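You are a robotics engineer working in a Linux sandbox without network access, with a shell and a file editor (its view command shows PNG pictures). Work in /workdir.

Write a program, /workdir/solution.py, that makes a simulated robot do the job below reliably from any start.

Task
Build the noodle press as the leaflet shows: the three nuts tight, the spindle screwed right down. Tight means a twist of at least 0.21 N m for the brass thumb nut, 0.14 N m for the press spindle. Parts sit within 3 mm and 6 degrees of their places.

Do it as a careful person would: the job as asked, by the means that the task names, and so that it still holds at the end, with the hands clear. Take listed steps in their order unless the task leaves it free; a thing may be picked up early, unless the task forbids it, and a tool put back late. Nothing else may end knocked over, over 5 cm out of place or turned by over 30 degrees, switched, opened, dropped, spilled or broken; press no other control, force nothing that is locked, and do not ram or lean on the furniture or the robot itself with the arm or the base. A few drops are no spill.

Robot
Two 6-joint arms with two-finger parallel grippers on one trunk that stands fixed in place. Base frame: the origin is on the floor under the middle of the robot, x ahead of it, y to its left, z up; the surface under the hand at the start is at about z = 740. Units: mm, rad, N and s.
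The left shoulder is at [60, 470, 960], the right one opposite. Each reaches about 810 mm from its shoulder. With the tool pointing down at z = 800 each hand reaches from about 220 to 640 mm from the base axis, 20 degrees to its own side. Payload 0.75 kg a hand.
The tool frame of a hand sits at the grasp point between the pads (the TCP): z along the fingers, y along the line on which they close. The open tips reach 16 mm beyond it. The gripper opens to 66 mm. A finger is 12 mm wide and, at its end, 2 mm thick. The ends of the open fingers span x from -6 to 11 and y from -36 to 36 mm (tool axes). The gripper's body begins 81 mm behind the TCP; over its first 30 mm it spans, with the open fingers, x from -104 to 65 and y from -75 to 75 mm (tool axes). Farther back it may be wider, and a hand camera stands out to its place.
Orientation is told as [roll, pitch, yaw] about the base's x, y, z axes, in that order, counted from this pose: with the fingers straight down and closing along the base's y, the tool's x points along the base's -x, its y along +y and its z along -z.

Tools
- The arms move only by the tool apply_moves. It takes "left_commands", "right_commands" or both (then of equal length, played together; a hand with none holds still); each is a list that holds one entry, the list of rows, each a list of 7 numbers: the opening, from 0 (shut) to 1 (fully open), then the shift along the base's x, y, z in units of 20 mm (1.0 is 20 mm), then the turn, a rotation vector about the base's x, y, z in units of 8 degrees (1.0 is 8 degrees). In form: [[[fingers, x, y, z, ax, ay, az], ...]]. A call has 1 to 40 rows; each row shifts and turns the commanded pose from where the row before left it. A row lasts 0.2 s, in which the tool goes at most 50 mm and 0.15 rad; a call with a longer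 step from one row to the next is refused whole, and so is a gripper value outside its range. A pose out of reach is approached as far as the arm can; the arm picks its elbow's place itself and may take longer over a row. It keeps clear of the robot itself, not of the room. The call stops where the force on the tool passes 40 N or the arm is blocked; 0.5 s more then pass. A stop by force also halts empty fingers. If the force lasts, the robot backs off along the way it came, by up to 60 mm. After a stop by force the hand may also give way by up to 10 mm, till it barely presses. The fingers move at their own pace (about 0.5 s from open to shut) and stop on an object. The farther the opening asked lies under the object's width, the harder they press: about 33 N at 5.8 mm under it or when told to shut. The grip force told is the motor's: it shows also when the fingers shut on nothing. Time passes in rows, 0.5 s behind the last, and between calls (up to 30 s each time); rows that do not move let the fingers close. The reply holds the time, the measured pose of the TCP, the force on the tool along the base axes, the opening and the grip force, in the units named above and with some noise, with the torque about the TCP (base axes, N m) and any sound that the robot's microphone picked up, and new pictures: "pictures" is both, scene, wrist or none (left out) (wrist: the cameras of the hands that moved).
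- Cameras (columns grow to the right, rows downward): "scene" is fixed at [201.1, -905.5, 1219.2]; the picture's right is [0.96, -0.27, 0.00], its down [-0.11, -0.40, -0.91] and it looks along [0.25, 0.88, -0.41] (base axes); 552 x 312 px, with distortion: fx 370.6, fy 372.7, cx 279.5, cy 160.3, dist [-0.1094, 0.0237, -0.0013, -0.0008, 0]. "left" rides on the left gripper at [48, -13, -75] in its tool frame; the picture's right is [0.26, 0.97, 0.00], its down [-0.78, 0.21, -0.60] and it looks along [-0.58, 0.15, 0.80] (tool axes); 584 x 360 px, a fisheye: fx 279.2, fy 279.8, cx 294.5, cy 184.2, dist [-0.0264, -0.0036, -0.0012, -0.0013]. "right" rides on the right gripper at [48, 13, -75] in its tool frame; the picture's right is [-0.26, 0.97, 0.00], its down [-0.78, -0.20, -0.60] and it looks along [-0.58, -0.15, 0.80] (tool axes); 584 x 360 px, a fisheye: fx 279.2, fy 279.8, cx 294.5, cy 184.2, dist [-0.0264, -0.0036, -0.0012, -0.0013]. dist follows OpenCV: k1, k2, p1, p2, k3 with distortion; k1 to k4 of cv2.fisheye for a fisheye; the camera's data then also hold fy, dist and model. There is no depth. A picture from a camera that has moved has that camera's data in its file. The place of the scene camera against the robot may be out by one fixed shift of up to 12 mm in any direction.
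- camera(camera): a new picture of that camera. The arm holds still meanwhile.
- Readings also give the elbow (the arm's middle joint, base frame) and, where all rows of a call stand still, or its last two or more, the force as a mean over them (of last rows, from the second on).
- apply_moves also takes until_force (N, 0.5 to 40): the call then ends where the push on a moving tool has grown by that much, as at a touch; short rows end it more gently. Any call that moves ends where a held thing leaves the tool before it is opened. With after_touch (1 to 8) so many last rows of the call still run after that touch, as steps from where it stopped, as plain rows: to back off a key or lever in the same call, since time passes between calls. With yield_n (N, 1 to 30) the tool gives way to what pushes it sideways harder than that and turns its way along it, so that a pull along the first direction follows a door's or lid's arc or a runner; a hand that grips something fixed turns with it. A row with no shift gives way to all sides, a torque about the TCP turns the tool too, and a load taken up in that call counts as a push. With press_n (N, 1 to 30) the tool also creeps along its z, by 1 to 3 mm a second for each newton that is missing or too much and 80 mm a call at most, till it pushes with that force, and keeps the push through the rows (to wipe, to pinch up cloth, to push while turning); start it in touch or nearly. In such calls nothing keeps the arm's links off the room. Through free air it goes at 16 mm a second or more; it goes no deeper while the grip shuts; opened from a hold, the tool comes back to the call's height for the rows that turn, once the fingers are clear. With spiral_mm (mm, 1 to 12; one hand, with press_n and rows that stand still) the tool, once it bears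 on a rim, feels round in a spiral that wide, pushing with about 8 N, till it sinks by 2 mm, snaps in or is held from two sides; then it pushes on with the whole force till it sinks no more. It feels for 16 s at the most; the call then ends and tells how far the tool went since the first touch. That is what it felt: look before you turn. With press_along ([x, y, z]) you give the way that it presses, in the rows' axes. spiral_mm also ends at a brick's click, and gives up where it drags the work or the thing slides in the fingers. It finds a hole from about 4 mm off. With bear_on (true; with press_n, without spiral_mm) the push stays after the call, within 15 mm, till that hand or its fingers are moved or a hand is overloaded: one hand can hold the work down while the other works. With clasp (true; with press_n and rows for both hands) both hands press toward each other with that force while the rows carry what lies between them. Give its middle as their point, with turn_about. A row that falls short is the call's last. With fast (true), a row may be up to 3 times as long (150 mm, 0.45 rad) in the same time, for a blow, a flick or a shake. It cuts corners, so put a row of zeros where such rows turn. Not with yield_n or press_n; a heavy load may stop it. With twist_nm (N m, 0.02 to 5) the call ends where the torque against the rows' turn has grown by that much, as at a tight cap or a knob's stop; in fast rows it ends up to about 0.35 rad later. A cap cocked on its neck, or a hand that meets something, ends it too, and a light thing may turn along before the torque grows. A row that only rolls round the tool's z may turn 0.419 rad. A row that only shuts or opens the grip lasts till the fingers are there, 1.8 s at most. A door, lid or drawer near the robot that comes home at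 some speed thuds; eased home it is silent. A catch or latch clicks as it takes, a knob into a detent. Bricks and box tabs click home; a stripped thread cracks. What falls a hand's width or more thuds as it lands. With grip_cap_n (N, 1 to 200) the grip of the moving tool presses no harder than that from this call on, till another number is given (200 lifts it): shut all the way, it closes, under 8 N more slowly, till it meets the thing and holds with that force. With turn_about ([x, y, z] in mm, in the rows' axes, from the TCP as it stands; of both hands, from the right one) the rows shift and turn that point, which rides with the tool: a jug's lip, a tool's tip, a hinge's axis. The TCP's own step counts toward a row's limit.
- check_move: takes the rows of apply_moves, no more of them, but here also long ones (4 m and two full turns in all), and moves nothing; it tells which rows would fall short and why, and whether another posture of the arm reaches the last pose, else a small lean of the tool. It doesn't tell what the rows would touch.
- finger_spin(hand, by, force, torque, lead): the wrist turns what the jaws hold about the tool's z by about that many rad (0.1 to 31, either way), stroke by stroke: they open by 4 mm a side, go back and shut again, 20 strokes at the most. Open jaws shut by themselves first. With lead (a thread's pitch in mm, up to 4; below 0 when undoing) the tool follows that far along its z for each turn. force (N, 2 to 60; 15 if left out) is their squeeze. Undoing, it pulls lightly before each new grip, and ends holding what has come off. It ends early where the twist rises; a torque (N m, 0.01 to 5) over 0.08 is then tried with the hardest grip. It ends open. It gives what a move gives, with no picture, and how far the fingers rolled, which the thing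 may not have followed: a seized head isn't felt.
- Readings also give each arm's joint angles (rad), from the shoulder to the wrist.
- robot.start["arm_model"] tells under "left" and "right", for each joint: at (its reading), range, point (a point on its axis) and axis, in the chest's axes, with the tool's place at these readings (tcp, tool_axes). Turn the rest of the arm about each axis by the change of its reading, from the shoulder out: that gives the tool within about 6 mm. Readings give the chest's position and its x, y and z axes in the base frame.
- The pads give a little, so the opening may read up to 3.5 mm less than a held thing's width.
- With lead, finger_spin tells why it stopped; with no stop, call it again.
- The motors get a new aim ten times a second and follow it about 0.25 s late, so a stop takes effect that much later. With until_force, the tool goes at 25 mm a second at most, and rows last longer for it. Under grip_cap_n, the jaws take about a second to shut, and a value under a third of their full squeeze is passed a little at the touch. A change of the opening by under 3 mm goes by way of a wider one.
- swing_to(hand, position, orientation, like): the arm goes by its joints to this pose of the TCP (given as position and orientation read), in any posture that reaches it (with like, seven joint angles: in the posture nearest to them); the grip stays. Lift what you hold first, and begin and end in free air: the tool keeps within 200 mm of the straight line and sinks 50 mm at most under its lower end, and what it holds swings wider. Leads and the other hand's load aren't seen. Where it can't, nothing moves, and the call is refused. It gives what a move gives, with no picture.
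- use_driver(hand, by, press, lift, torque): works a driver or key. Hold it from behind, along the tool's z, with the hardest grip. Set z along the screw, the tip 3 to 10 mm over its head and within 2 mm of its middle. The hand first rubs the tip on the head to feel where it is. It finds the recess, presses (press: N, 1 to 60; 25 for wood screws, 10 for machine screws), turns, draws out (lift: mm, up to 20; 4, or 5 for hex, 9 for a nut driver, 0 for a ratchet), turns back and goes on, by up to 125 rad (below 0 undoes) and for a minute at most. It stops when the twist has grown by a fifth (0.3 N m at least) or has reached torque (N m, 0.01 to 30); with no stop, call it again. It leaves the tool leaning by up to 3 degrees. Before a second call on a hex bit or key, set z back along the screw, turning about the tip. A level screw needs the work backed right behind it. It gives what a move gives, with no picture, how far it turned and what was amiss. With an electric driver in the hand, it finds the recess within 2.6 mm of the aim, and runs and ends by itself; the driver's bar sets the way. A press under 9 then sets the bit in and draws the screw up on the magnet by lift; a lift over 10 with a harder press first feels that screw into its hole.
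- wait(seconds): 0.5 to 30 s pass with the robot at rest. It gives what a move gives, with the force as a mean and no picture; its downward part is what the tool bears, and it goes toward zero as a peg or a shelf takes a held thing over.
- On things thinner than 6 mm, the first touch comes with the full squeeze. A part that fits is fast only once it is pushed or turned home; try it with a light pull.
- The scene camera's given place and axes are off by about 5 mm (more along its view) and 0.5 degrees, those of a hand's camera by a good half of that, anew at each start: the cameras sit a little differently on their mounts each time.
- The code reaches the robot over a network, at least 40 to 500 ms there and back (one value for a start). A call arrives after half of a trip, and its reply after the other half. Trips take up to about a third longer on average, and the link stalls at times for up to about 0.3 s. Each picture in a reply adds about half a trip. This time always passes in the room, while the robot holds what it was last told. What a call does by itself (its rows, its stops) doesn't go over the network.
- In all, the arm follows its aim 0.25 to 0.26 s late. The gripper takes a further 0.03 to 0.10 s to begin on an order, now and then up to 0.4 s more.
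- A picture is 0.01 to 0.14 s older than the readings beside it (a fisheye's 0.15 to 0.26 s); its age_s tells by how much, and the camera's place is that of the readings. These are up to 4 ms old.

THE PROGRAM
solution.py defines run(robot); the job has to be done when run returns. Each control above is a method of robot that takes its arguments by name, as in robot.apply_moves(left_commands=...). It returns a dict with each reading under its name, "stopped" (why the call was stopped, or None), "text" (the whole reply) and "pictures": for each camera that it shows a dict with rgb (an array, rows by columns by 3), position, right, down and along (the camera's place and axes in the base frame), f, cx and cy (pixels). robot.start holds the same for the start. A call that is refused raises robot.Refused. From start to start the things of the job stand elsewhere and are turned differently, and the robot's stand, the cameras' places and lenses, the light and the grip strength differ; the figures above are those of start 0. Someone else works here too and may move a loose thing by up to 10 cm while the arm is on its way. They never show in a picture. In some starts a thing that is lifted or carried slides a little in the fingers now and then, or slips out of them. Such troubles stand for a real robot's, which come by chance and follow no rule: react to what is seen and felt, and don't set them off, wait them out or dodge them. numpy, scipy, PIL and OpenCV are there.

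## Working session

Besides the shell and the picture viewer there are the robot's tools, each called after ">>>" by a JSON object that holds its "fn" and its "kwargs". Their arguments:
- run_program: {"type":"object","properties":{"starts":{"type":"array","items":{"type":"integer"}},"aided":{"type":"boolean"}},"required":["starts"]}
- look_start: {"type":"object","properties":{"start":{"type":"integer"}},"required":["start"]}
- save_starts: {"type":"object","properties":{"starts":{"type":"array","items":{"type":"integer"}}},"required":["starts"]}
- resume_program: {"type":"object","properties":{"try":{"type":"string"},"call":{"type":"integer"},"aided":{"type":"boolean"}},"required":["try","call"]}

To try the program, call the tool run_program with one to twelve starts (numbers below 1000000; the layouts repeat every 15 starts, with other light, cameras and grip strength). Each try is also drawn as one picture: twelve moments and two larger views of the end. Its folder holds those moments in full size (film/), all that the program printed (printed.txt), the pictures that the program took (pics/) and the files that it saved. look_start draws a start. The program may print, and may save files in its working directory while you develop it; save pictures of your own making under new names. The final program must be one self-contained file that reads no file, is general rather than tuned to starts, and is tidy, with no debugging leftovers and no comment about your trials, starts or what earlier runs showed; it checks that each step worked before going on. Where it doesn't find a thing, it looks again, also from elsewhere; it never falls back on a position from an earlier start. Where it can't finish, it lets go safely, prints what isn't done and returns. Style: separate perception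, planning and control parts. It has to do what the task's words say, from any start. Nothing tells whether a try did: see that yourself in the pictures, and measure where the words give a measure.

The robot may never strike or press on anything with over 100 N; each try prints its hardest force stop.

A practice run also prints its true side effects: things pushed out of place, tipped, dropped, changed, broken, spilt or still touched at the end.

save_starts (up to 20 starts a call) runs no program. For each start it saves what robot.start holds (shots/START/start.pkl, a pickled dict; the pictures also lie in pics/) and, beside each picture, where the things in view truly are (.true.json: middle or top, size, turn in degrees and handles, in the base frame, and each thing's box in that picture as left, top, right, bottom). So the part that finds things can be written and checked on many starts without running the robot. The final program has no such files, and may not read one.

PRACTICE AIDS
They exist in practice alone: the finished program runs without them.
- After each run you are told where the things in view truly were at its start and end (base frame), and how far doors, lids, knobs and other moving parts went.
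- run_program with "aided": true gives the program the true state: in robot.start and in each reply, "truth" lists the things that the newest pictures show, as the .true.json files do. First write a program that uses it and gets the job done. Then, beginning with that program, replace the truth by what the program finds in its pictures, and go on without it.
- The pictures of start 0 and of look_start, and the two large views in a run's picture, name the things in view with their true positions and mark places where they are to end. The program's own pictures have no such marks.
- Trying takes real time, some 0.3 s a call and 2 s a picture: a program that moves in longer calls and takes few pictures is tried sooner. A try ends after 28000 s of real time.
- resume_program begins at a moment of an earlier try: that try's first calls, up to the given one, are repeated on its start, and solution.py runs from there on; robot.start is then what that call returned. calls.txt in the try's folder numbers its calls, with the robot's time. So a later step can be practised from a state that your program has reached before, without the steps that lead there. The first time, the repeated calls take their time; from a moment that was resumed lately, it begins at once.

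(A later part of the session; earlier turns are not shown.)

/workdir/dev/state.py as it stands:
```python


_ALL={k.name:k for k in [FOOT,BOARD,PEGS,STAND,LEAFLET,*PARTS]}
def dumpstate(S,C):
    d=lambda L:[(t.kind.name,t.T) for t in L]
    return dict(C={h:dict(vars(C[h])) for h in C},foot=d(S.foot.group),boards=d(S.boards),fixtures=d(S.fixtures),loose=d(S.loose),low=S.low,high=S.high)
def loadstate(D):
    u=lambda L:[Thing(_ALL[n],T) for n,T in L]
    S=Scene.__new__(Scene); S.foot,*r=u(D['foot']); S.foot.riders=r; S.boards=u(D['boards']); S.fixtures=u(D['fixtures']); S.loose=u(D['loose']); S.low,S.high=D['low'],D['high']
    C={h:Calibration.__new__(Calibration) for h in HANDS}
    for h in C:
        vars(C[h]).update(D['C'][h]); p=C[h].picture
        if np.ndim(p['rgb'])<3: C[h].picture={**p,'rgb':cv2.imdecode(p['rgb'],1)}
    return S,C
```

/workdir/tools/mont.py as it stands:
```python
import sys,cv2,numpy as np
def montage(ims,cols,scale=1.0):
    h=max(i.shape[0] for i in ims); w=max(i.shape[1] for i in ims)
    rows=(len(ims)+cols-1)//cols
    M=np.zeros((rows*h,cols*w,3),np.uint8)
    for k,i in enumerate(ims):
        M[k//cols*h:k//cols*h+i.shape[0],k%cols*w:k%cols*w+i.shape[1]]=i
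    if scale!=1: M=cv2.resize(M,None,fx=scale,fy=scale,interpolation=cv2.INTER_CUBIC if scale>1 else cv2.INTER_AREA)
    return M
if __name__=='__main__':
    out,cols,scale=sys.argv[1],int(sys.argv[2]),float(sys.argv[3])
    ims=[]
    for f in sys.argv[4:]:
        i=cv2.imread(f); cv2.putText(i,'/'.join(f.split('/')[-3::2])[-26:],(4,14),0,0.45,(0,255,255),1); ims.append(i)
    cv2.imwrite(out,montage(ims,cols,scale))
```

```bash
cd /workdir; cat tools/tr.py; grep -n "SCREW\|SETBACK\|tighten\|screw " runs/022_start91/trace.txt | cut -c1-230 | head -70
```

```text
"""tr.py RUN [N | a-b]: compact trace: steps and the N lines before each setback, or the calls a..b"""
import sys,re
L=[l.rstrip() for l in open('/workdir/runs/%s/trace.txt'%sys.argv[1])]
def sh(l):
    for a,b in (('long steel sleeve','long'),('short black sleeve','short'),('red cup holder','holder'),('brass thumb nut','nut'),('press foot','foot'),('catch dish','dish'),('brass cup','cup'),('blue bridge','bridge'),('press spindle','spindle'),('; the commanded pose is now the measured one',''),('-0.0','0'),('.0,',','),('.0)',')')): l=l.replace(a,b)
    return re.sub(r' +',' ',re.sub(r'^ *(\d+) +(\d+)\.\d',r'\1 \2s',l))[:170]
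a=sys.argv[2] if len(sys.argv)>2 else '4'
if '-' in a:
    lo,hi=map(int,a.split('-'))
    for l in L:
        if re.match(r' *\d+ ',l) and lo<=int(l.split()[0])<=hi and ('known' not in l or len(sys.argv)>3): print(sh(l))
else:
    n=int(a); keep=set()
    L=[l for l in L if 'known' not in l and 'state' not in l]
    for i,l in enumerate(L):
        if re.search('DRAG|SCREW|END|Traceback|Error',l): keep.add(i)
        if 'SETBACK' in l:
            keep|=set(range(i-n*('not found:' not in l),i+1))
            c=[j for j in range(i) if re.search('CARRY|SCREW|DRAG',L[j])]
            if c: keep.add(c[-1])
    for i in sorted(keep): print(sh(L[i]))
137: 209  488.3 !! SETBACK the brass cup is not where it was
340: 423  965.4 !! SETBACK the left arm was stopped in row 18 (left hand): the held thing left the tool; the commanded pose is now the measured one
381: 457 1045.2 SCREW brass thumb nut (297.5,-19.9,891.0) t0.4 err(-1.5,6.1,0.0) t0
383: 461 1065.0     screw 0.52 brass thumb nut (297.6,-24.6,890.0) t0.5 err(-1.4,1.4,-1.0) t0 gap (-0.7,-0.8,7.7)(0.1,0.1,0.0)
400: 522 1197.9    tighten 0.37 2.68:0.04:48.2 2.68:0.09:27.6 2.54:0.41:27.6 miss (-1.3,-0.6,3.2)(0.0,0.0,1.1)
403: 525 1200.7     screw 0.56 brass thumb nut (297.2,-24.2,882.6) t0.3 err(-0.8,1.8,-0.4) t0 gap (-0.1,0.5,0.6)(-0.1,0.0,0.0)
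405: 525 1200.7 SCREW brass thumb nut (401.6,40.5,890.2) t0.2 err(-0.4,4.5,-0.8) t0
407: 528 1216.4     screw 0.59 brass thumb nut (401.8,42.5,889.9) t0.4 err(-0.2,6.5,-1.1) t0 gap (-0.2,0.2,7.5)(-0.1,-0.0,-0.0)
424: 581 1326.6    tighten 0.34 2.74:0.03:47.5 2.74:0.06:27.4 2.60:0.35:27.4 2.56:0.37:27.4 miss (0.4,2.5,-2.3)(0.4,0.8,1.0)
427: 584 1329.5     screw 0.57 brass thumb nut (402.1,43.1,881.4) t0.4 err(-0.9,6.1,-1.6) t0 gap (0.1,0.2,-0.5)(0.0,-0.0,0.0)
429: 584 1329.5 SCREW brass thumb nut (405.2,-79.3,890.8) t0.3 err(1.2,5.7,7.8) t180
431: 588 1345.4     screw 0.56 brass thumb nut (404.1,-82.6,878.2) t0.5 err(0.1,2.4,-4.8) t180 gap (-0.3,-1.2,-4.0)(0.0,-0.1,0.0)
436: 603 1379.2     screw 0.59 brass thumb nut (404.1,-82.6,879.0) t0.6 err(0.1,2.4,-4.0) t180 gap (-0.1,-0.0,-3.7)(-0.1,-0.1,-0.0)
443: 623 1426.8     screw 0.60 brass thumb nut (404.3,-82.6,879.3) t0.7 err(0.3,2.4,-3.7) t180 gap (0.1,0.1,-3.6)(0.0,-0.1,0.0)
450: 643 1474.3     screw 0.59 brass thumb nut (404.2,-82.9,879.4) t0.9 err(0.2,2.1,-4.6) t180 gap (-0.1,-0.3,-3.7)(-0.0,-0.1,-0.0)
451: 643 1474.3 !! SETBACK the brass thumb nut does not go home
472: 654 1501.6 SCREW brass thumb nut (404.6,-82.4,878.8) t0.5 err(0.6,2.6,-5.2) t180
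474: 656 1509.6     screw 0.56 brass thumb nut (404.0,-83.1,879.1) t0.9 err(-0.0,1.9,-4.9) t180 gap (-0.1,0.1,-3.9)(-0.0,-0.0,-0.1)
479: 667 1534.7     screw 0.60 brass thumb nut (404.2,-82.7,879.4) t1.0 err(0.2,2.3,-3.6) t180 gap (0.3,0.2,-3.6)(-0.0,-0.1,-0.0)
486: 720 1637.2    tighten 0.05 2.66:0.04:48.2 2.65:-0.01:27.4 2.50:0.01:27.4 2.35:0.03:27.4 2.20:0.04:27.4 2.05:0.08:27.4 1.90:0.07:27.4 1.76:0.07:27.4 1.61:0.04:27.4 1.45:0.06:27.4 1.31:0.10:27.4 1.16:0.08:27.4 1.02:0.07:27.4 0.
489: 723 1640.1     screw 0.53 brass thumb nut (405.1,-83.3,879.1) t1.0 err(0.1,1.7,-3.9) t180 gap (0.6,-0.0,-3.9)(0.2,-0.1,0.2)
496: 743 1698.5     screw 0.58 brass thumb nut (404.0,-82.3,879.2) t1.2 err(0.0,2.7,-3.8) t180 gap (-0.8,0.2,-3.8)(-0.1,-0.1,-0.1)
497: 743 1698.5 !! SETBACK the brass thumb nut does not go home
518: 754 1726.0 SCREW brass thumb nut (404.7,-81.9,878.7) t0.8 err(0.7,3.1,-4.3) t180
520: 756 1733.5     screw 0.59 brass thumb nut (404.1,-82.1,879.1) t1.3 err(0.1,2.9,-3.9) t180 gap (-0.0,-0.0,-3.8)(-0.0,-0.1,-0.1)
527: 776 1781.0     screw 0.59 brass thumb nut (403.9,-82.7,879.2) t1.3 err(-0.1,2.3,-3.8) t180 gap (0.1,-0.3,-3.6)(0.1,-0.1,0.2)
534: 832 1890.1    tighten 0.08 2.65:0.04:48.2 2.65:0.02:27.8 2.50:0.04:27.8 2.35:0.02:27.8 2.20:0.02:27.8 2.05:0.06:27.8 1.90:0.06:27.8 1.76:0.02:27.8 1.61:0.08:27.8 1.46:0.07:27.8 1.31:0.08:27.8 1.16:0.04:27.8 1.01:0.04:27.8 0.8
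537: 835 1893.4     screw 0.53 brass thumb nut (405.0,-82.7,878.8) t1.2 err(-0.0,1.3,-4.2) t180 gap (0.8,0.6,-4.0)(0.1,-0.1,0.1)
542: 850 1936.6     screw 0.61 brass thumb nut (404.0,-82.6,879.7) t1.4 err(0.0,2.4,-3.3) t180 gap (-0.7,-0.5,-3.4)(0.0,-0.1,0.1)
543: 850 1936.6 !! SETBACK the brass thumb nut does not go home
564: 861 1964.1 SCREW brass thumb nut (404.8,-82.3,879.1) t1.1 err(0.8,2.7,-3.9) t180
566: 863 1971.6     screw 0.59 brass thumb nut (403.6,-83.0,878.7) t1.3 err(-0.4,2.0,-4.3) t180 gap (-0.3,-0.1,-4.3)(0.0,0.1,0.0)
571: 875 1999.0     screw 0.60 brass thumb nut (404.2,-83.0,879.4) t1.4 err(0.2,2.0,-3.6) t180 gap (0.4,0.0,-3.6)(-0.0,-0.0,-0.1)
578: 894 2044.2     screw 0.59 brass thumb nut (404.1,-82.3,879.7) t1.5 err(0.1,2.7,-3.3) t180 gap (0.1,0.3,-3.2)(0.0,-0.1,0.1)
585: 913 2085.6     screw 0.60 brass thumb nut (404.0,-82.8,879.2) t1.6 err(-0.0,2.2,-3.8) t180 gap (-0.1,-0.3,-3.8)(0.0,-0.1,0.0)
586: 913 2085.6 !! SETBACK the brass thumb nut does not go home
607: 924 2113.1 SCREW brass thumb nut (404.7,-82.3,878.7) t1.2 err(0.7,2.7,-4.3) t180
609: 926 2120.9     screw 0.57 brass thumb nut (404.0,-82.8,879.4) t1.6 err(-0.0,2.2,-3.6) t180 gap (0.2,-0.1,-3.4)(-0.0,-0.0,-0.1)
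616: 952 2182.3     screw 0.57 brass thumb nut (404.3,-83.1,879.2) t1.6 err(0.3,1.9,-3.8) t180 gap (0.4,-0.1,-3.7)(-0.1,-0.0,-0.1)
623: 973 2228.9     screw 0.60 brass thumb nut (403.7,-82.6,879.2) t1.6 err(-0.3,2.4,-3.8) t180 gap (-0.6,0.3,-3.7)(-0.0,0.0,-0.1)
630: 993 2277.6     screw 0.59 brass thumb nut (404.2,-82.7,879.3) t1.6 err(0.2,2.3,-3.7) t180 gap (0.3,-0.0,-3.6)(-0.0,-0.0,-0.0)
631: 993 2277.6 !! SETBACK the brass thumb nut does not go home
652:1004 2305.4 SCREW brass thumb nut (404.8,-82.2,878.9) t1.2 err(0.8,2.8,-4.1) t180
654:1006 2312.8     screw 0.59 brass thumb nut (404.2,-82.7,879.3) t1.6 err(0.2,2.3,-3.7) t180 gap (0.1,-0.0,-3.5)(-0.1,-0.1,-0.1)
661:1027 2365.2     screw 0.59 brass thumb nut (404.2,-82.8,879.8) t1.8 err(0.2,2.2,-3.2) t180 gap (0.1,-0.1,-3.2)(-0.0,-0.1,-0.1)
668:1049 2419.4     screw 0.58 brass thumb nut (404.2,-82.8,879.4) t1.7 err(0.2,2.2,-3.6) t180 gap (-0.2,-0.0,-3.7)(-0.0,0.1,-0.1)
675:1071 2470.2     screw 0.61 brass thumb nut (404.0,-82.7,879.3) t1.7 err(0.0,2.3,-3.7) t180 gap (-0.1,0.1,-3.8)(-0.0,-0.0,-0.1)
676:1071 2470.2 !! SETBACK the brass thumb nut does not go home
697:1082 2497.9 SCREW brass thumb nut (404.4,-82.4,878.7) t1.3 err(0.4,2.6,-4.3) t180
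699:1084 2505.7     screw 0.52 brass thumb nut (403.9,-83.2,879.5) t1.6 err(-0.1,1.8,-3.5) t180 gap (-0.0,-0.1,-3.6)(-0.1,0.0,-0.2)
706:1107 2559.9     screw 0.58 brass thumb nut (404.1,-82.9,879.4) t1.7 err(0.1,2.1,-3.6) t180 gap (0.3,0.1,-3.5)(0.0,-0.1,0.1)
713:1130 2614.0     screw 0.59 brass thumb nut (403.7,-83.1,879.0) t1.7 err(-0.3,1.9,-4.0) t180 gap (-0.2,-0.2,-4.0)(0.0,0.0,-0.0)
718:1145 2645.9     screw 0.59 brass thumb nut (404.1,-82.8,879.1) t1.7 err(0.1,2.2,-3.9) t180 gap (0.1,0.3,-3.8)(-0.1,-0.0,-0.3)
719:1145 2645.9 !! SETBACK the brass thumb nut does not go home
740:1156 2673.1 SCREW brass thumb nut (404.4,-82.1,878.7) t1.3 err(0.4,2.9,-4.3) t180
742:1158 2680.4     screw 0.56 brass thumb nut (404.0,-82.8,879.3) t1.7 err(0.0,2.2,-3.7) t180 gap (0.0,-0.1,-3.7)(-0.0,-0.0,-0.1)
749:1180 2729.6     screw 0.57 brass thumb nut (404.2,-82.2,879.1) t1.8 err(0.2,1.8,-3.9) t180 gap (0.3,0.5,-3.7)(0.0,-0.0,0.1)
756:1201 2780.4     screw 0.59 brass thumb nut (404.2,-82.8,879.4) t1.7 err(0.2,2.2,-3.6) t180 gap (-0.2,-0.5,-3.7)(0.1,0.1,0.2)
763:1221 2825.7     screw 0.59 brass thumb nut (403.9,-82.7,879.0) t1.8 err(-0.1,2.3,-4.0) t180 gap (-0.0,0.1,-3.8)(-0.0,-0.1,-0.1)
764:1221 2825.7 !! SETBACK the brass thumb nut does not go home
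785:1232 2853.3 SCREW brass thumb nut (404.6,-82.0,878.7) t1.4 err(0.6,3.0,-4.3) t180
787:1234 2860.8     screw 0.58 brass thumb nut (403.8,-82.8,878.7) t1.6 err(-0.2,2.2,-4.3) t180 gap (-0.2,0.0,-4.2)(-0.1,0.1,-0.2)
792:1249 2893.6     screw 0.59 brass thumb nut (404.0,-82.4,879.4) t1.7 err(-0.0,2.6,-3.6) t180 gap (0.2,0.1,-3.5)(0.0,-0.0,0.1)
799:1271 2945.4     screw 0.59 brass thumb nut (404.0,-82.7,879.4) t1.7 err(0.0,2.3,-3.6) t180 gap (0.0,-0.2,-3.5)(0.0,-0.0,0.1)
806:1293 2998.1     screw 0.59 brass thumb nut (404.2,-82.5,879.4) t1.6 err(0.2,2.5,-3.6) t180 gap (0.3,0.3,-3.6)(-0.1,0.0,-0.2)
807:1293 2998.1 !! SETBACK the brass thumb nut does not go home
828:1304 3025.6 SCREW brass thumb nut (404.8,-82.0,878.9) t1.3 err(0.8,3.0,-4.1) t180
830:1306 3032.4     screw 0.58 brass thumb nut (403.9,-82.7,878.8) t1.6 err(-0.1,2.3,-4.2) t180 gap (-0.2,-0.1,-4.0)(0.0,0.1,-0.0)
835:1322 3069.4     screw 0.57 brass thumb nut (404.0,-82.6,879.2) t1.6 err(0.0,2.4,-3.8) t180 gap (-0.1,-0.0,-3.8)(-0.0,0.1,-0.1)
842:1344 3121.0     screw 0.57 brass thumb nut (404.2,-82.5,879.0) t1.6 err(0.2,2.5,-4.0) t180 gap (0.1,-0.0,-3.8)(-0.0,-0.0,-0.0)
```

View /workdir/runs/022_start91/film.png

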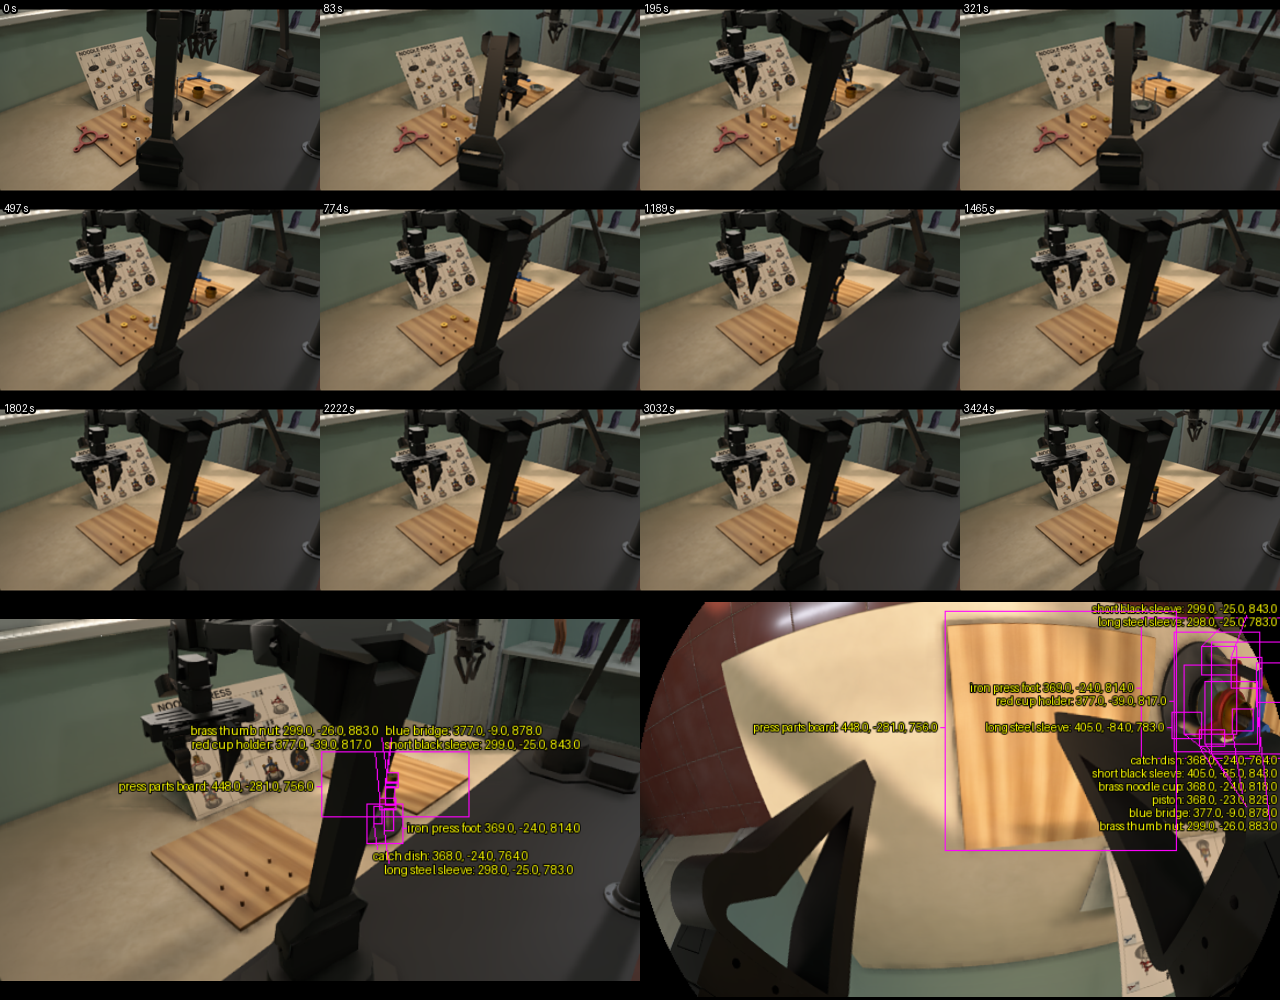

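```bash
cd /workdir && python tools/tr.py 022_start91 385-460 k | grep -v "known \(long\|short\|holder\|cup\|piston\|dish\|bridge\|foot\)"; grep -n "known.*nut" runs/022_start91/trace.txt | head -12; cat tools/dev.py
```

```text
385 885s wiggle, miss (0.6,-1.4,5.1)(-0.6,-0.5,-0.1)
387 888s held 0.65 nut (402.2,41.4,896) t0.7 err(-0.8,5.4,0) t0 slid (0,0,0.2)(0.4,0.9,0)
387 888s track 0.69 foot (368.7,-20.3,814.9) t0.2 err(0.7,4.7,0.9) t0
387 888s seat gap (0.1,0.1,-4.6)(-0.2,0.5,0) miss (0,-0.3,7.5)(-0.7,-0.7,-0.1) w28.1
389 891s held 0.55 nut (402.1,40.4,916.7) t0.8 err(-0.9,5.4,0.7) t0 slid (0,0,0)(0.2,0.3,0)
389 891s track 0.68 foot (368.5,-20.2,814.6) t0.2 err(0.5,4.8,0.6) t0
389 891s seat gap (0.3,1.1,-25.8)(-0.7,0.2,0) miss (-0.1,-1.4,3.8)(-0.7,-0.5,-0.1) w28.1
393 901s push, miss (-0.1,0.2,0.5)(0,-0.3,0.3)
394 903s wiggle, miss (0.5,-1.7,8.5)(-0.4,-0.3,-0.2)
396 907s held 0.64 nut (400.4,40.7,897) t0.7 err(-0.6,4.7,0) t1 slid (0,0,0)(0.1,-0.2,0)
396 907s track 0.68 foot (368.8,-20.2,814.9) t0.1 err(0.8,4.8,0.9) t0
396 907s seat gap (2.1,0.9,-5.7)(0.6,0.3,0) miss (-0.4,-0.1,8.6)(-0.4,-0.3,-0.2) w28.1
398 909s held 0.58 nut (400.7,39.8,914.7) t0.4 err(-0.3,4.8,-0.3) t1 slid (0,0,0)(0,0.1,0)
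398 909s track 0.69 foot (368.8,-20,814.4) t0.2 err(0.8,5,0.4) t0
398 909s seat gap (2,2,-23.9)(0.4,0,0) miss (-0.1,-1.1,1.9)(-0.4,-0.1,-0.3) w28.1
399 912s push, miss (0.4,-0.2,1.8)(-0.2,0.1,-0.1)
400 915s wiggle, miss (0.7,-0.3,8.5)(-0.5,-0.3,-0.2)
402 918s held 0.63 nut (403.4,43.9,896.9) t0.9 err(-0.6,4.9,0.9) t1 slid (-0.1,0,0)(0,-0.4,0)
402 918s track 0.70 foot (368.7,-20.2,815) t0.0 err(0.7,4.8,1) t0
402 918s seat gap (-0.7,-2.3,-5.6)(0.8,0.3,0) miss (-0.3,0.9,8.8)(-0.5,-0.3,-0.1) w28.1
404 921s held 0.58 nut (405.1,42.3,919) t0.9 err(-0.9,5.3,0) t2 slid (0,0,0)(0,0.3,0)
404 921s track 0.67 foot (368.5,-20,814.2) t0.3 err(0.5,5,0.2) t0
404 921s seat gap (-2.9,-0.5,-28.2)(0.6,0.4,0) miss (1.3,-0.7,6.4)(-0.5,-0.6,-0.2) w28.1
408 930s push, miss (-0.5,1,-2.4)(0.1,0.2,0.2)
409 933s wiggle, miss (0.8,-0.2,8.6)(-0.3,-0.3,0.1)
411 936s held 0.64 nut (402.1,41.6,892.5) t1.0 err(0.1,4.6,0.5) t0 slid (0.1,0,0)(0.6,1.1,0)
411 936s track 0.69 foot (368.9,-20.1,815) t0.2 err(-0.1,4.9,1) t0
411 936s seat gap (0.2,0.1,-1.1)(-0.8,0.4,0) miss (1.4,-1.9,4.4)(-0.5,-0.6,0.1) w28.1
411 936s entered
411 936s let go, miss (1.4,-1.9,4.4)(-0.5,-0.6,0.1) w28.1
414 940s track 0.68 foot (368.7,-20.1,814.6) t0.1 err(-0.3,4.9,0.6) t0
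414 940s seated 0.62 nut (402.2,41.3,890.5) t0.9 err(0.2,4.3,-0.5) t0 gap (0,-0.3,-0.6)(0.3,-0.6,0)
414 940s state, cpu 103
414 940s CARRY left nut (478.4,195.5,757.5) t0.0 err(-0.6,5.5,0.5) t0 lean 24>24 w28 to (405,-80,883) drop 0
416 948s track 0.67 nut (478.4,196.4,757.1) t0.0 err(-0.6,6.4,0.1) t0
422 961s close True w27.6 miss (0.2,0.2,1.7)(-0.2,-0.2,0.1)
423 965s stopped: stopped in row 18 (left hand): the held thing left the tool ['0.02'] {}
423 965s !! SETBACK the left arm was stopped in row 18 (left hand): the held thing left the tool
423 965s RECOVER [478.4 195.5 757.5]
433 981s track 0.65 foot (368.7,-19.5,815.8) t0.1 err(-0.3,5.5,1.8) t0
433 981s track 0.44 spindle (479.4,-171.1,781.8) t0.0 err(3.4,2.9,-0.2) t0
433 981s hint 0.05 nut (407.1,-80.2,886) t4.7 err(5.1,-117.2,-5) t0 gap (1.1,1.4,-5)(4.7,0.2,-0.1)
433 981s known nut (298.8,-22.5,891) t0.0 err(-0.2,3.5,0) t0
433 981s known nut (403,41,891) t0.0 err(1,4,0) t0
433 981s known spindle (479.4,-171.1,781.8) t0.0 err(3.4,2.9,-0.2) t0
433 981s known nut (439.3,126.4,751.3) t39.0 err(0.3,7.4,-3.7) t141
433 981s state, cpu 106
433 981s CARRY left nut (439.3,126.4,751.3) t39.0 err(0.3,7.4,-3.7) t141 lean 10>36 w28 to (406,-81,883) drop 0
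436 994s track 0.46 nut (438.6,127.5,750.4) t39.5 err(-0.4,8.5,-4.6) t141
442 1007s close True w27.4 miss (0.2,-2.7,4.5)(-0.5,-0.5,-0.1)
444 1024s enter
445 1024s held 0.62 nut (407.4,-82.9,911.4) t0.9 err(0.4,6.1,-3.6) t179 slid (-1.5,0.1,3.8)(-0.3,-0.6,-0.1)
445 1024s track 0.66 foot (368.2,-18.5,814.4) t0.4 err(-0.8,6.5,0.4) t0
445 1024s seat gap (-2.5,4.6,-20.2)(-0.8,-0.8,0) miss (0.6,-1.5,2.5)(0.4,0.1,0.6) w27.4
448 1029s held 0.53 nut (405.8,-79.3,911.9) t1.0 err(-0.2,5.7,-4.1) t178 slid (0.1,0.1,-0.1)(-0.2,0.3,-0.2)
448 1029s track 0.65 foot (368.2,-18.7,814.5) t0.3 err(-0.8,6.3,0.5) t0
448 1029s seat gap (-1,0.9,-20.8)(0.7,0.2,0) miss (1,-1.2,-1.4)(-0.2,-0.2,0.3) w27.4
452 1039s push, miss (-0.1,-0.2,1.5)(-0.2,0,0.1)
454 1042s held 0.57 nut (404.7,-78.6,891.2) t0.3 err(0.7,5.4,-3.8) t178 slid (-0.3,-0.1,0.2)(0.2,-0.5,0.1)
454 1042s track 0.67 foot (368.1,-18.7,813.9) t0.4 err(-0.9,6.3,-0.1) t0
454 1042s seat gap (0,0.1,-0.7)(-0.2,-0.1,0) miss (0.1,-0.6,3)(-0.3,-0.1,0.2) w27.4
454 1042s entered
454 1042s let go, miss (0.1,-0.6,3)(-0.3,-0.1,0.2) w27.4
457 1045s track 0.66 foot (368.2,-18.6,814.9) t0.4 err(-0.8,6.4,0.9) t0
457 1045s seated 0.42 nut (404.8,-79.5,893.3) t0.5 err(-0.2,5.5,10.3) t180 gap (0,-1.2,1.7)(-0.1,0,0)
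457 1045s state, cpu 109
457 1045s SCREW nut (297.5,-19.9,891) t0.4 err(-1.5,6.1,0) t0
11:  27   43.1    known brass thumb nut (463.2,260.5,757.5) t0.0 err(-0.8,5.5,0.5) t0
12:  27   43.1    known brass thumb nut (422.6,167.2,757.5) t0.0 err(-0.4,5.2,0.5) t0
13:  27   43.1    known brass thumb nut (478.4,195.5,757.5) t0.0 err(-0.6,5.5,0.5) t0
155: 219  509.1    known brass thumb nut (463.2,260.5,757.5) t0.0 err(-0.8,5.5,0.5) t0
156: 219  509.1    known brass thumb nut (422.6,167.2,757.5) t0.0 err(-0.4,5.2,0.5) t0
157: 219  509.1    known brass thumb nut (478.4,195.5,757.5) t0.0 err(-0.6,5.5,0.5) t0
357: 433  981.2    known brass thumb nut (298.8,-22.5,891.0) t0.0 err(-0.2,3.5,-0.0) t0
358: 433  981.2    known brass thumb nut (403.0,41.0,891.0) t0.0 err(1.0,4.0,-0.0) t0
360: 433  981.2    known brass thumb nut (439.3,126.4,751.3) t39.0 err(0.3,7.4,-3.7) t141
467: 654 1501.6    known brass thumb nut (297.3,-22.9,883.1) t0.2 err(-0.7,3.1,0.1) t0
468: 654 1501.6    known brass thumb nut (402.1,41.3,882.0) t0.1 err(-0.9,4.3,-1.0) t0
469: 654 1501.6    known brass thumb nut (404.6,-82.4,878.8) t0.5 err(0.6,2.6,-5.2) t180
import glob,pickle,sys,time,os
_src=''.join(open(f).read() for f in sorted(glob.glob('/workdir/src/*.py')))
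open('/tmp/all.py','w').write(_src)
exec(compile(_src,'/tmp/all.py','exec'))
exec(open('/workdir/tools/mont.py').read().split('if __name__')[0])
np.set_printoptions(suppress=True,linewidth=200,precision=2)
KINDS={'iron press foot':FOOT,'catch dish':DISH,'long steel sleeve':LONG_SLEEVE,'short black sleeve':SHORT_SLEEVE,'red cup holder':HOLDER,'brass noodle cup':CUP,'piston':PISTON,'blue bridge':BRIDGE,'brass thumb nut':NUT,'press spindle':SPINDLE}
def readlog(run):
    if os.path.exists(run+'/log.pkl'):
        return [('start',{},e[1]) if len(e)==2 else e for e in pickle.load(open(run+'/log.pkl','rb'))]
    f=open(run+'/log.pk','rb'); L=[]
    while True:
        try: L.append(pickle.load(f))
        except Exception: return L
def picture(p):
    return p if np.ndim(p['rgb'])==3 else {**p,'rgb':cv2.imdecode(p['rgb'],1)}
def loadviews(run,limit=999,first=False):
    L=readlog(run); C={h:Calibration(h,L[0][2]) for h in HANDS}; V=[]; last={}
    for i,(n,k,r) in enumerate(L):
        if 'left_position' in r or 'right_position' in r: last={**last,**r}
        if i==0 and not first: continue
        for h,p in (r.get('pictures') or {}).items():
            if h in HANDS and len(V)<limit:
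                v=View(picture(p),C[h],joint_reading(last,h),last[h+'_gripper_width']); v.truth=r.get('truth'); v.call=i; V.append(v)
    return V,C
def truths(V):
    T=[]
    for v in V:
        for t in v.truth or []:
            if not any(u['name']==t['name'] and length(np.subtract(u['centre'],t['centre']))<6 for u in T): T.append(t)
    return T
def truemid(t):
    c=np.array(t['centre'],float)
    if KINDS.get(t['name']) in (HOLDER,BRIDGE): c=c-rot_z(np.radians(t['yaw']))@[0,17.6,0]
    return c
def truething(t):
    k=KINDS[t['name']]; p=truemid(t); p[2]=t['foot_top_z'][0]
    return Thing(k,pose(rot_z(np.radians(t['yaw'])),p))
def overlay(v,things,sc=1,blockers=None,mask=True,spacing=5):
    im=cv2.resize(v.rgb[...,::-1],None,fx=sc,fy=sc,interpolation=cv2.INTER_CUBIC).copy()
    if mask:
        cs,_=cv2.findContours(cv2.resize(v.clear,None,fx=sc,fy=sc),cv2.RETR_LIST,cv2.CHAIN_APPROX_NONE); cv2.drawContours(im,cs,-1,(255,0,255),1)
    bl=[p for t in things for p in t.group if p.kind is not BOARD] if blockers is None else blockers
    for o in things:
        for q in (v.project(v.edges(o,bl,spacing)[0])+.5)*sc-.5: cv2.circle(im,(int(q[0]*8),int(q[1]*8)),6,(0,255,0),-1,cv2.LINE_AA,3)
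    return im
SURV=sorted(glob.glob('/workdir/runs/01[34]_start*'))
def ground(run):
    V,C=loadviews(run,16)
    for h in HANDS: calibrate_mount([v for v in V if v.calibration.hand==h])
    for v in V: v.place()
    foot,boards=find_ground(V); return V,C,foot,boards
def cached(run):
    f='/tmp/g_%s.pk'%os.path.basename(run)
    if not os.path.exists(f):
        V,C,foot,boards=ground(run); l=find_leaflet(V,boards)
        pickle.dump(({h:vars(C[h]) for h in C},[v.twist for v in V],[t.T for t in [foot,l,*boards]]),open(f,'wb'))
    c,tw,Ts=pickle.load(open(f,'rb')); V,C=loadviews(run,16)
    for h in C: vars(C[h]).update(c[h])
    for v,t in zip(V,tw): v.twist=t; v.place()
    foot,l,*boards=[Thing(k,T) for k,T in zip([FOOT,LEAFLET,BOARD,BOARD],Ts)]
    balance(V,boards); return V,C,foot,boards,l
exec(open('/workdir/dev/state.py').read())

class Run:
    """A dev run: views by call number, with the run's own calibration."""
    def __init__(s,name):
        s.dir='/workdir/runs/'+name; s.L=readlog(s.dir); s.first=int(open(s.dir+'/trace.txt').readline().split()[0])
        s.states=sorted(int(f[-7:-3]) for f in glob.glob(s.dir+'/state_*.pk'))
    def state(s,n):
        return loadstate(pickle.load(open(s.dir+'/state_%04d.pk'%max([m for m in s.states if m<=n] or s.states[:1]),'rb')))
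    def reading(s,n):
        last={}
        for _,_,r in s.L[max(0,n-s.first-4):n-s.first+1]: last.update(r)
        return last
    def cams(s,lo=0,hi=99999): return [i+s.first for i,e in enumerate(s.L) if e[0]=='camera' and lo<=i+s.first<=hi]
    def view(s,n,C=None):
        C=C or s.state(n)[1]; r=s.L[n-s.first][2]; (h,p),=r['pictures'].items(); last=s.reading(n)
        v=View(picture(p),C[h],joint_reading(last,h),last[h+'_gripper_width']); v.truth=r.get('truth'); v.call=n; return v
def crop(v,point,half=70,sc=4,things=(),spacing=3):
    im=overlay(v,list(things),sc,mask=False,spacing=spacing); c=(v.project(np.array(point,float))*sc).astype(int); h=half*sc
    im=cv2.copyMakeBorder(im,h,h,h,h,cv2.BORDER_CONSTANT); c=np.clip(c,0,[584*sc,360*sc])
    im=im[c[1]:c[1]+2*h,c[0]:c[0]+2*h].copy(); cv2.putText(im,str(getattr(v,'call','')),(4,16),0,.55,(0,255,255),1); return im
def sheet(ims,cols,name):
    ims=list(ims); ims+= [0*ims[0]]*(-len(ims)%cols)
    cv2.imwrite('/workdir/view/%s.png'%name,np.vstack([np.hstack(ims[i:i+cols]) for i in range(0,len(ims),cols)]))
def near_truth(v,kind,p):
    c=[t for t in v.truth if KINDS.get(t['name']) is kind]
    return min(c,key=lambda t:length(truemid(t)-p)) if c else None
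```

```bash
cd /workdir && python tools/tr.py 022_start102 14 | head -90
```

```text
49 134s let go, miss (-0.6,0.6,4.9)(0.1,-0.1,0.2) w17.0
52 138s track 0.43 long (425.6,-403.8,780.4) t0.0 err(0.6,-3.8,0.4) t0
52 138s CARRY right short (351.9,-6.4,748.6) t89.7 err(-1.1,-2.4,-0.4) t90 lean 42>48 w18 to (276,-215,740) DOWN drop 0
54 149s track 0.55 short (352.3,-7.4,748) t92.6 err(-0.7,-3.4,-1) t90
60 163s close True w17.5 miss (1.9,1.4,3.1)(0.5,-0.1,-0.4)
62 172s held 0.57 short (276.9,-214.5,787.3) t2.9 err(-1.1,-3.5,1.3) t2 slid (-2.1,-0.3,0.2)(0.3,-3.3,-0.3)
65 180s let go, miss (0.9,0.3,4)(0.3,-0.1,-0.1) w17.5
68 184s track 0.63 short (277.4,-214.8,762) t0.0 err(-0.6,-3.8,0) t0
68 184s DRAG right 1 (-200,80,0) (357.7,-81)
70 194s track 0.64 foot (526.9,-94.6,814.6) t0.1 err(-1.1,-3.6,0.6) t0
82 223s pulled (-198.5,81.9,0) of (-200,80,0)
85 226s track 0.68 foot (354.9,-94.9,814.7) t0.1 err(-1.1,-3.9,0.7) t0
85 226s CARRY right dish (315.5,-456.5,761.5) t0.0 err(-0.5,-4.5,0.5) t0 lean 27>27 w3 to (355,-95,753) drop 0
88 243s track 0.20 dish (315.5,-456.5,761.5) t0.0 err(-30.5,4.5,0.5) t0
88 243s !! SETBACK the dish is not where it was
105 292s seat gap (0.3,1.8,-152.7)(-0.8,0.1,0) miss (0.9,-2,1.6)(-0.1,-0.3,-0.2) w3.2
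106 297s enter
107 297s held 0.74 dish (353.9,-95,781.3) t0.7 err(-1.1,-4,1.3) t1 slid (0,-0.1,0)(-0.1,0.2,-0.1)
107 297s track 0.77 foot (355.5,-94.8,814.6) t0.1 err(-0.5,-3.8,0.6) t0
107 297s seat gap (1.9,0.2,-16.8)(0.2,-0.8,0) miss (-1.6,0.3,-0.6)(-0.1,0.4,0.1) w3.2
108 300s push, miss (0,0,-1.4)(-0.1,0,0)
110 302s held 0.71 dish (356.5,-93.8,765.6) t0.6 err(-0.5,-3.8,0.6) t0 slid (0.2,0.2,0)(-0.2,-0.1,-0.2)
110 302s track 0.74 foot (355.3,-94.8,814.8) t0.2 err(-0.7,-3.8,0.8) t0
110 302s seat gap (-1.1,-0.9,-1)(-0.3,0.3,0) miss (0.9,0.9,2.5)(0.1,-0.4,-0.1) w3.2
110 302s entered
110 302s let go, miss (0.9,0.9,2.5)(0.1,-0.4,-0.1) w3.2
113 307s track 0.75 foot (355.4,-94.5,814.8) t0.3 err(-0.6,-3.5,0.8) t0
113 307s seated 0.76 dish (357.3,-94,765.9) t0.5 err(0.3,-4,1.9) t0 gap (1.6,0.6,1.3)(0.4,0.4,0)
113 307s CARRY right long (425,-403.8,781.3) t0.0 err(0,-3.8,1.3) t0 lean 0>0 w18 to (290,-69,753) drop 20
113 307s !! SETBACK no clear way for the right arm
194 493s CARRY left holder (607.9,250.5,754) t0.0 err(-0.2,-0.1,0) t0 lean 12>12 w17 to (353,-96,813) drop 0
211 539s held 0.12 holder (352.8,-95.1,893.1) t1.4 err(18.8,-13.7,52.1) t48 slid (-1.3,-1,-7.1)(-1.2,-1.2,-6.6)
211 539s held 0.12 holder (352.8,-95.1,893.1) t1.4 err(18.8,-13.7,52.1) t48 slid (-1.3,-1,-7.1)(-1.2,-1.2,-6.6)
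211 539s track 0.57 foot (352.5,-96.5,813) t0.2 err(-2.5,-0.5,-1) t0
211 539s seat gap (-1,-2.1,-70.6)(0.3,0.3,-0.4) miss (0.7,1.3,2.3)(-0.2,-0.2,0.4) w17.7
211 539s entered
212 543s wiggle, miss (0.9,-0.3,7.4)(-0.8,-0.3,0.2)
213 547s wiggle, miss (-0.9,1.2,8.1)(-0.8,-0.1,0.4)
215 552s wiggle, miss (10.2,2.6,7.1)(-0.6,-0.9,1.2)
216 556s wiggle, miss (10.5,4.7,7.6)(-0.4,-0.8,1.2)
218 562s wiggle, miss (10.6,0.6,20.2)(-1.5,-1.1,1.1)
219 565s wiggle, miss (10.8,2.8,19.8)(-2.2,-1.5,0.9)
221 570s let go, miss (10.5,3.6,7.7)(-0.5,-0.6,1.2) w17.5
224 574s track 0.74 foot (352.9,-96.4,812.9) t0.2 err(-2.1,-0.4,-1.1) t0
224 574s seated 0.07 holder (352.4,-96.5,817.8) t1.1 err(21.2,-21,17.8) t59 gap (-0.5,0,2.6)(0.1,0.9,-0.2)
224 574s !! SETBACK the holder does not sit in its place
263 671s !! SETBACK not found: holder
296 760s !! SETBACK not found: holder
329 850s !! SETBACK not found: holder
362 933s !! SETBACK not found: holder
395 1016s !! SETBACK not found: holder
428 1106s !! SETBACK not found: holder
461 1196s !! SETBACK not found: holder
494 1284s !! SETBACK not found: holder
527 1374s !! SETBACK not found: holder
560 1464s !! SETBACK not found: holder
599 1594s END cpu 505 rss 256
```

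```bash
cd /workdir && python tools/tr.py 022_start95 7 | head -120
```

```text
54 131s DRAG right 2 (-120,56,0) (355.7,-178.8)
68 159s CARRY right dish (382.3,-576.8,761.5) t0.0 err(-1.7,-2.8,0.5) t0 lean 27>27 w3 to (346,-156,753) drop 0
82 199s held 0.64 dish (345.3,-153.9,766.1) t0.4 err(-3.7,1.1,1.1) t0 slid (0,-0.2,-0.1)(0.2,0,0)
82 199s track 0.47 foot (345.4,-154.6,814.7) t0.4 err(-3.6,1.4,0.7) t0
82 199s seat gap (-0.3,-0.9,-1.6)(0.1,0.5,0) miss (0.4,0.6,3.6)(0.6,-0.3,-0.1) w2.5
82 199s entered
82 199s let go, miss (0.4,0.6,3.6)(0.6,-0.3,-0.1) w2.5
85 203s track 0.62 foot (345.7,-156.5,814.8) t0.1 err(-3.3,-0.5,0.8) t0
85 203s seated 0.68 dish (345.6,-153.5,766.6) t0.5 err(-3.4,1.5,2.6) t0 gap (0,2.9,2)(-0.4,-0.3,0)
85 203s !! SETBACK the dish does not sit in its place
95 223s CARRY right long (297.3,-11.2,779.8) t0.0 err(-2.7,0.8,-0.2) t0 lean 0>0 w18 to (288,-118,753) drop 20
108 255s held 0.49 long (287.8,-117.2,910.6) t0.5 err(-3.2,0.8,2.6) t1 slid (-0.1,-0.1,0)(0.1,-0.2,0)
108 255s track 0.71 foot (346.2,-154.8,815.5) t0.2 err(-2.8,1.2,1.5) t0
108 255s seat gap (-0.6,1.3,-126.6)(-0.3,0.4,0) miss (-0.5,-0.2,1.3)(0.1,-0.3,0) w17.0
108 255s entered
114 264s let go, miss (-0.7,-1,2)(0.1,-0.3,0.3) w17.0
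117 267s track 0.65 foot (345.2,-155.6,815.2) t0.6 err(-3.8,0.4,1.2) t0
117 267s seated 0.46 long (286.9,-116.9,789.4) t0.8 err(-4.1,1.1,6.4) t0 gap (1.3,1.6,6.1)(0.3,0.1,0)
117 267s !! SETBACK the long does not sit in its place
127 288s track 0.61 piston (400.1,-18.4,782.2) t0.0 err(-1.9,0.6,1.2) t0
127 288s track 0.42 long (287.7,-118,787.7) t1.6 err(-3.3,0,4.7) t0
127 288s CARRY left long (543.3,67.7,780) t0.0 err(1.3,-3.3,0) t0 lean 24>24 w18 to (288,-117,753) drop 10
130 310s track 0.60 long (538.8,73,781.8) t0.0 err(-3.2,2,1.8) t0
133 315s track 0.56 long (539.2,73,782.2) t0.0 err(-2.8,2,2.2) t0
136 320s close True w17.0 miss (0.2,0.8,2)(-0.4,-0.2,0.2)
137 323s stopped: stopped in row 9 (left hand): the held thing left the tool ['0.00'] {}
137 323s !! SETBACK the left arm was stopped in row 9 (left hand): the held thing left the tool
147 343s CARRY left long (541.4,73.4,780) t0.0 err(-1.6,2.4,0) t0 lean 24>24 w18 to (288,-117,753) drop 10
168 421s wiggle, miss (0,0,10.7)(-0.6,-0.2,0.1)
169 425s wiggle, miss (-0.7,1.6,9.4)(-1,-0.4,0.2)
171 430s wiggle, miss (-0.6,0.9,9.8)(-0.5,-0.1,0.1)
172 433s wiggle, miss (-1.3,1.3,8.8)(-0.8,-0.6,0.1)
174 438s let go, miss (-1.5,1.8,7.2)(-0.7,-0.3,-0.2) w17.0
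177 441s track 0.67 foot (344.6,-153.5,815.5) t0.2 err(-1.4,2.5,1.5) t0
177 441s seated 0.09 long (287.4,-112.6,785.4) t0.6 err(-1.6,2.4,2.4) t0 gap (0.2,0.6,1.6)(0.5,0.4,0)
177 441s !! SETBACK the long does not sit in its place
231 580s seat gap (0.7,-0.6,-129.1)(-0.2,0.3,0) miss (-0.4,0.4,4.1)(0.4,-0.4,0) w17.0
231 580s entered
238 590s let go, miss (-0.9,0.6,3.2)(0.4,-0.4,0) w17.0
241 593s track 0.54 foot (343.7,-155.8,815.6) t0.3 err(-2.3,0.2,1.6) t0
241 593s seated 0.33 long (407.1,-126.2,784.1) t0.5 err(-2.9,-0.2,1.1) t0 gap (0.4,-0.5,0.6)(0.2,-0.7,0)
241 593s CARRY right long (285.5,-115.5,843.9) t1.1 err(-3.5,-0.5,60.9) t0 lean 13>12 w18 to (285,-116,754) drop 15
243 600s track 0.03 long (285.5,-115.5,843.9) t1.1 err(-3.5,-0.5,60.9) t0
243 600s !! SETBACK the long is not where it was
486 1154s let go, miss (0,-0.4,4.6)(0.3,-0.5,-0.1) w30.2
489 1157s track 0.63 foot (344.3,-155.1,814.8) t0.2 err(-1.7,0.9,0.8) t0
489 1157s seated 0.68 bridge (344.3,-155.4,880.4) t1.0 err(-2.8,0,2.4) t0 gap (-0.3,-0.1,2.3)(0.9,0.2,0)
489 1157s CARRY right nut (605.3,-124.1,747.8) t0.0 err(-1.7,0.9,0.8) t0 lean 24>24 w28 to (287,-115,884) drop 0
491 1163s track 0.67 nut (604,-125.3,747.5) t0.0 err(-3,-0.3,0.5) t0
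497 1176s close False w0.0 miss (0.8,-3.4,-0.5)(0.4,0.1,-0.2)
497 1176s let go, miss (0.8,-3.4,-0.5)(0.4,0.1,-0.2) w0.0
499 1179s !! SETBACK the fingers missed the nut
530 1252s seat gap (0.5,0.6,-2.2)(-0.2,0,0) miss (-0.5,-0.3,4.9)(-0.6,-0.1,0.1) w28.0
530 1252s entered
530 1252s let go, miss (-0.5,-0.3,4.9)(-0.6,-0.1,0.1) w28.0
533 1256s track 0.68 foot (344.4,-153.2,816.2) t0.5 err(-1.6,2.8,2.2) t0
533 1256s seated 0.56 nut (286.7,-113.5,892.1) t0.8 err(-2.3,2.5,1.1) t0 gap (-0.8,-0.8,-1)(0.2,0.3,0)
533 1256s CARRY right nut (604,-125.3,747.5) t0.0 err(45,-16.3,0.5) t0 lean 24>24 w28 to (409,-124,885) drop 0
536 1270s track 0.00 nut (604,-125.3,747.5) t0.0 err(45,-16.3,0.5) t0
536 1270s !! SETBACK the nut is not where it was
536 1270s RECOVER [ 604. -125.3 747.5]
546 1288s CARRY right nut (604,-125.3,747.5) t0.0 err(45,-16.3,0.5) t0 lean 24>24 w28 to (338,-224,885) drop 0
548 1294s track 0.00 nut (604,-125.3,747.5) t0.0 err(45,-16.3,0.5) t0
548 1294s !! SETBACK the nut is not where it was
548 1294s RECOVER [ 604. -125.3 747.5]
558 1316s CARRY right nut (604,-125.3,747.5) t0.0 err(45,-16.3,0.5) t0 lean 24>24 w28 to (409,-124,885) drop 0
561 1330s track 0.00 nut (604,-125.3,747.5) t0.0 err(45,-16.3,0.5) t0
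561 1330s !! SETBACK the nut is not where it was
561 1330s RECOVER [ 604. -125.3 747.5]
571 1347s CARRY right nut (604,-125.3,747.5) t0.0 err(45,-16.3,0.5) t0 lean 24>24 w28 to (338,-224,885) drop 0
573 1357s track 0.00 nut (604,-125.3,747.5) t0.0 err(45,-16.3,0.5) t0
573 1357s !! SETBACK the nut is not where it was
598 1422s seat gap (0,0.8,0.4)(-0.3,0.4,0) miss (-0.1,-0.5,2.3)(0,-0.1,-0.2) w27.8
598 1422s entered
598 1422s let go, miss (-0.1,-0.5,2.3)(0,-0.1,-0.2) w27.8
601 1425s track 0.63 foot (344.1,-155.8,816.2) t0.5 err(-1.9,0.2,2.2) t0
601 1425s seated 0.70 nut (336.9,-225.9,892.1) t0.2 err(-3.1,0.1,1.1) t0 gap (-0.6,-0.4,-0.9)(0.4,-0.1,0)
601 1425s CARRY right nut (604,-125.3,747.5) t0.0 err(45,-16.3,0.5) t0 lean 24>24 w28 to (408,-126,885) drop 0
604 1441s track 0.00 nut (604,-125.3,747.5) t0.0 err(45,-16.3,0.5) t0
604 1441s !! SETBACK the nut is not where it was
604 1441s RECOVER [ 604. -125.3 747.5]
614 1458s CARRY right nut (604,-125.3,747.5) t0.0 err(45,-16.3,0.5) t0 lean 36>36 w28 to (408,-126,885) drop 0
616 1464s track 0.00 nut (604,-125.3,747.5) t0.0 err(45,-16.3,0.5) t0
616 1464s !! SETBACK the nut is not where it was
616 1464s RECOVER [ 604. -125.3 747.5]
626 1487s CARRY right nut (604,-125.3,747.5) t0.0 err(45,-16.3,0.5) t0 lean 36>36 w28 to (408,-126,885) drop 0
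629 1499s track 0.00 nut (604,-125.3,747.5) t0.0 err(45,-16.3,0.5) t0
629 1499s !! SETBACK the nut is not where it was
629 1499s RECOVER [ 604. -125.3 747.5]
639 1516s CARRY right nut (604,-125.3,747.5) t0.0 err(45,-16.3,0.5) t0 lean 24>24 w28 to (408,-126,885) drop 0
641 1522s track 0.00 nut (604,-125.3,747.5) t0.0 err(45,-16.3,0.5) t0
641 1522s !! SETBACK the nut is not where it was
641 1522s RECOVER [ 604. -125.3 747.5]
651 1544s CARRY right nut (604,-125.3,747.5) t0.0 err(45,-16.3,0.5) t0 lean 24>24 w28 to (408,-126,885) drop 0
654 1558s track 0.00 nut (604,-125.3,747.5) t0.0 err(45,-16.3,0.5) t0
654 1558s !! SETBACK the nut is not where it was
654 1558s RECOVER [ 604. -125.3 747.5]
664 1575s CARRY right nut (604,-125.3,747.5) t0.0 err(45,-16.3,0.5) t0 lean 36>36 w28 to (408,-126,885) drop 0
666 1582s track 0.00 nut (604,-125.3,747.5) t0.0 err(45,-16.3,0.5) t0
666 1582s !! SETBACK the nut is not where it was
666 1582s RECOVER [ 604. -125.3 747.5]
676 1605s CARRY right nut (604,-125.3,747.5) t0.0 err(45,-16.3,0.5) t0 lean 36>36 w28 to (438,-303,740) DOWN drop 0
679 1617s track 0.00 nut (604,-125.3,747.5) t0.0 err(45,-16.3,0.5) t0
679 1617s !! SETBACK the nut is not where it was
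679 1617s RECOVER [ 604. -125.3 747.5]
689 1634s CARRY right nut (604,-125.3,747.5) t0.0 err(45,-16.3,0.5) t0 lean 48>48 w28 to (438,-303,740) DOWN drop 0
691 1640s track 0.00 nut (604,-125.3,747.5) t0.0 err(45,-16.3,0.5) t0
691 1640s !! SETBACK the nut is not where it was
691 1640s RECOVER [ 604. -125.3 747.5]
701 1663s CARRY right nut (604,-125.3,747.5) t0.0 err(45,-16.3,0.5) t0 lean 24>24 w28 to (408,-126,885) drop 0
703 1668s track 0.00 nut (604,-125.3,747.5) t0.0 err(45,-16.3,0.5) t0
703 1668s !! SETBACK the nut is not where it was
703 1668s RECOVER [ 604. -125.3 747.5]
713 1690s CARRY right nut (604,-125.3,747.5) t0.0 err(45,-16.3,0.5) t0 lean 24>24 w28 to (408,-126,885) drop 0
716 1703s track 0.00 nut (604,-125.3,747.5) t0.0 err(45,-16.3,0.5) t0
716 1703s !! SETBACK the nut is not where it was
716 1703s RECOVER [ 604. -125.3 747.5]
726 1719s CARRY right nut (604,-125.3,747.5) t0.0 err(45,-16.3,0.5) t0 lean 36>36 w28 to (408,-126,885) drop 0
728 1725s track 0.00 nut (604,-125.3,747.5) t0.0 err(45,-16.3,0.5) t0
728 1725s !! SETBACK the nut is not where it was
```

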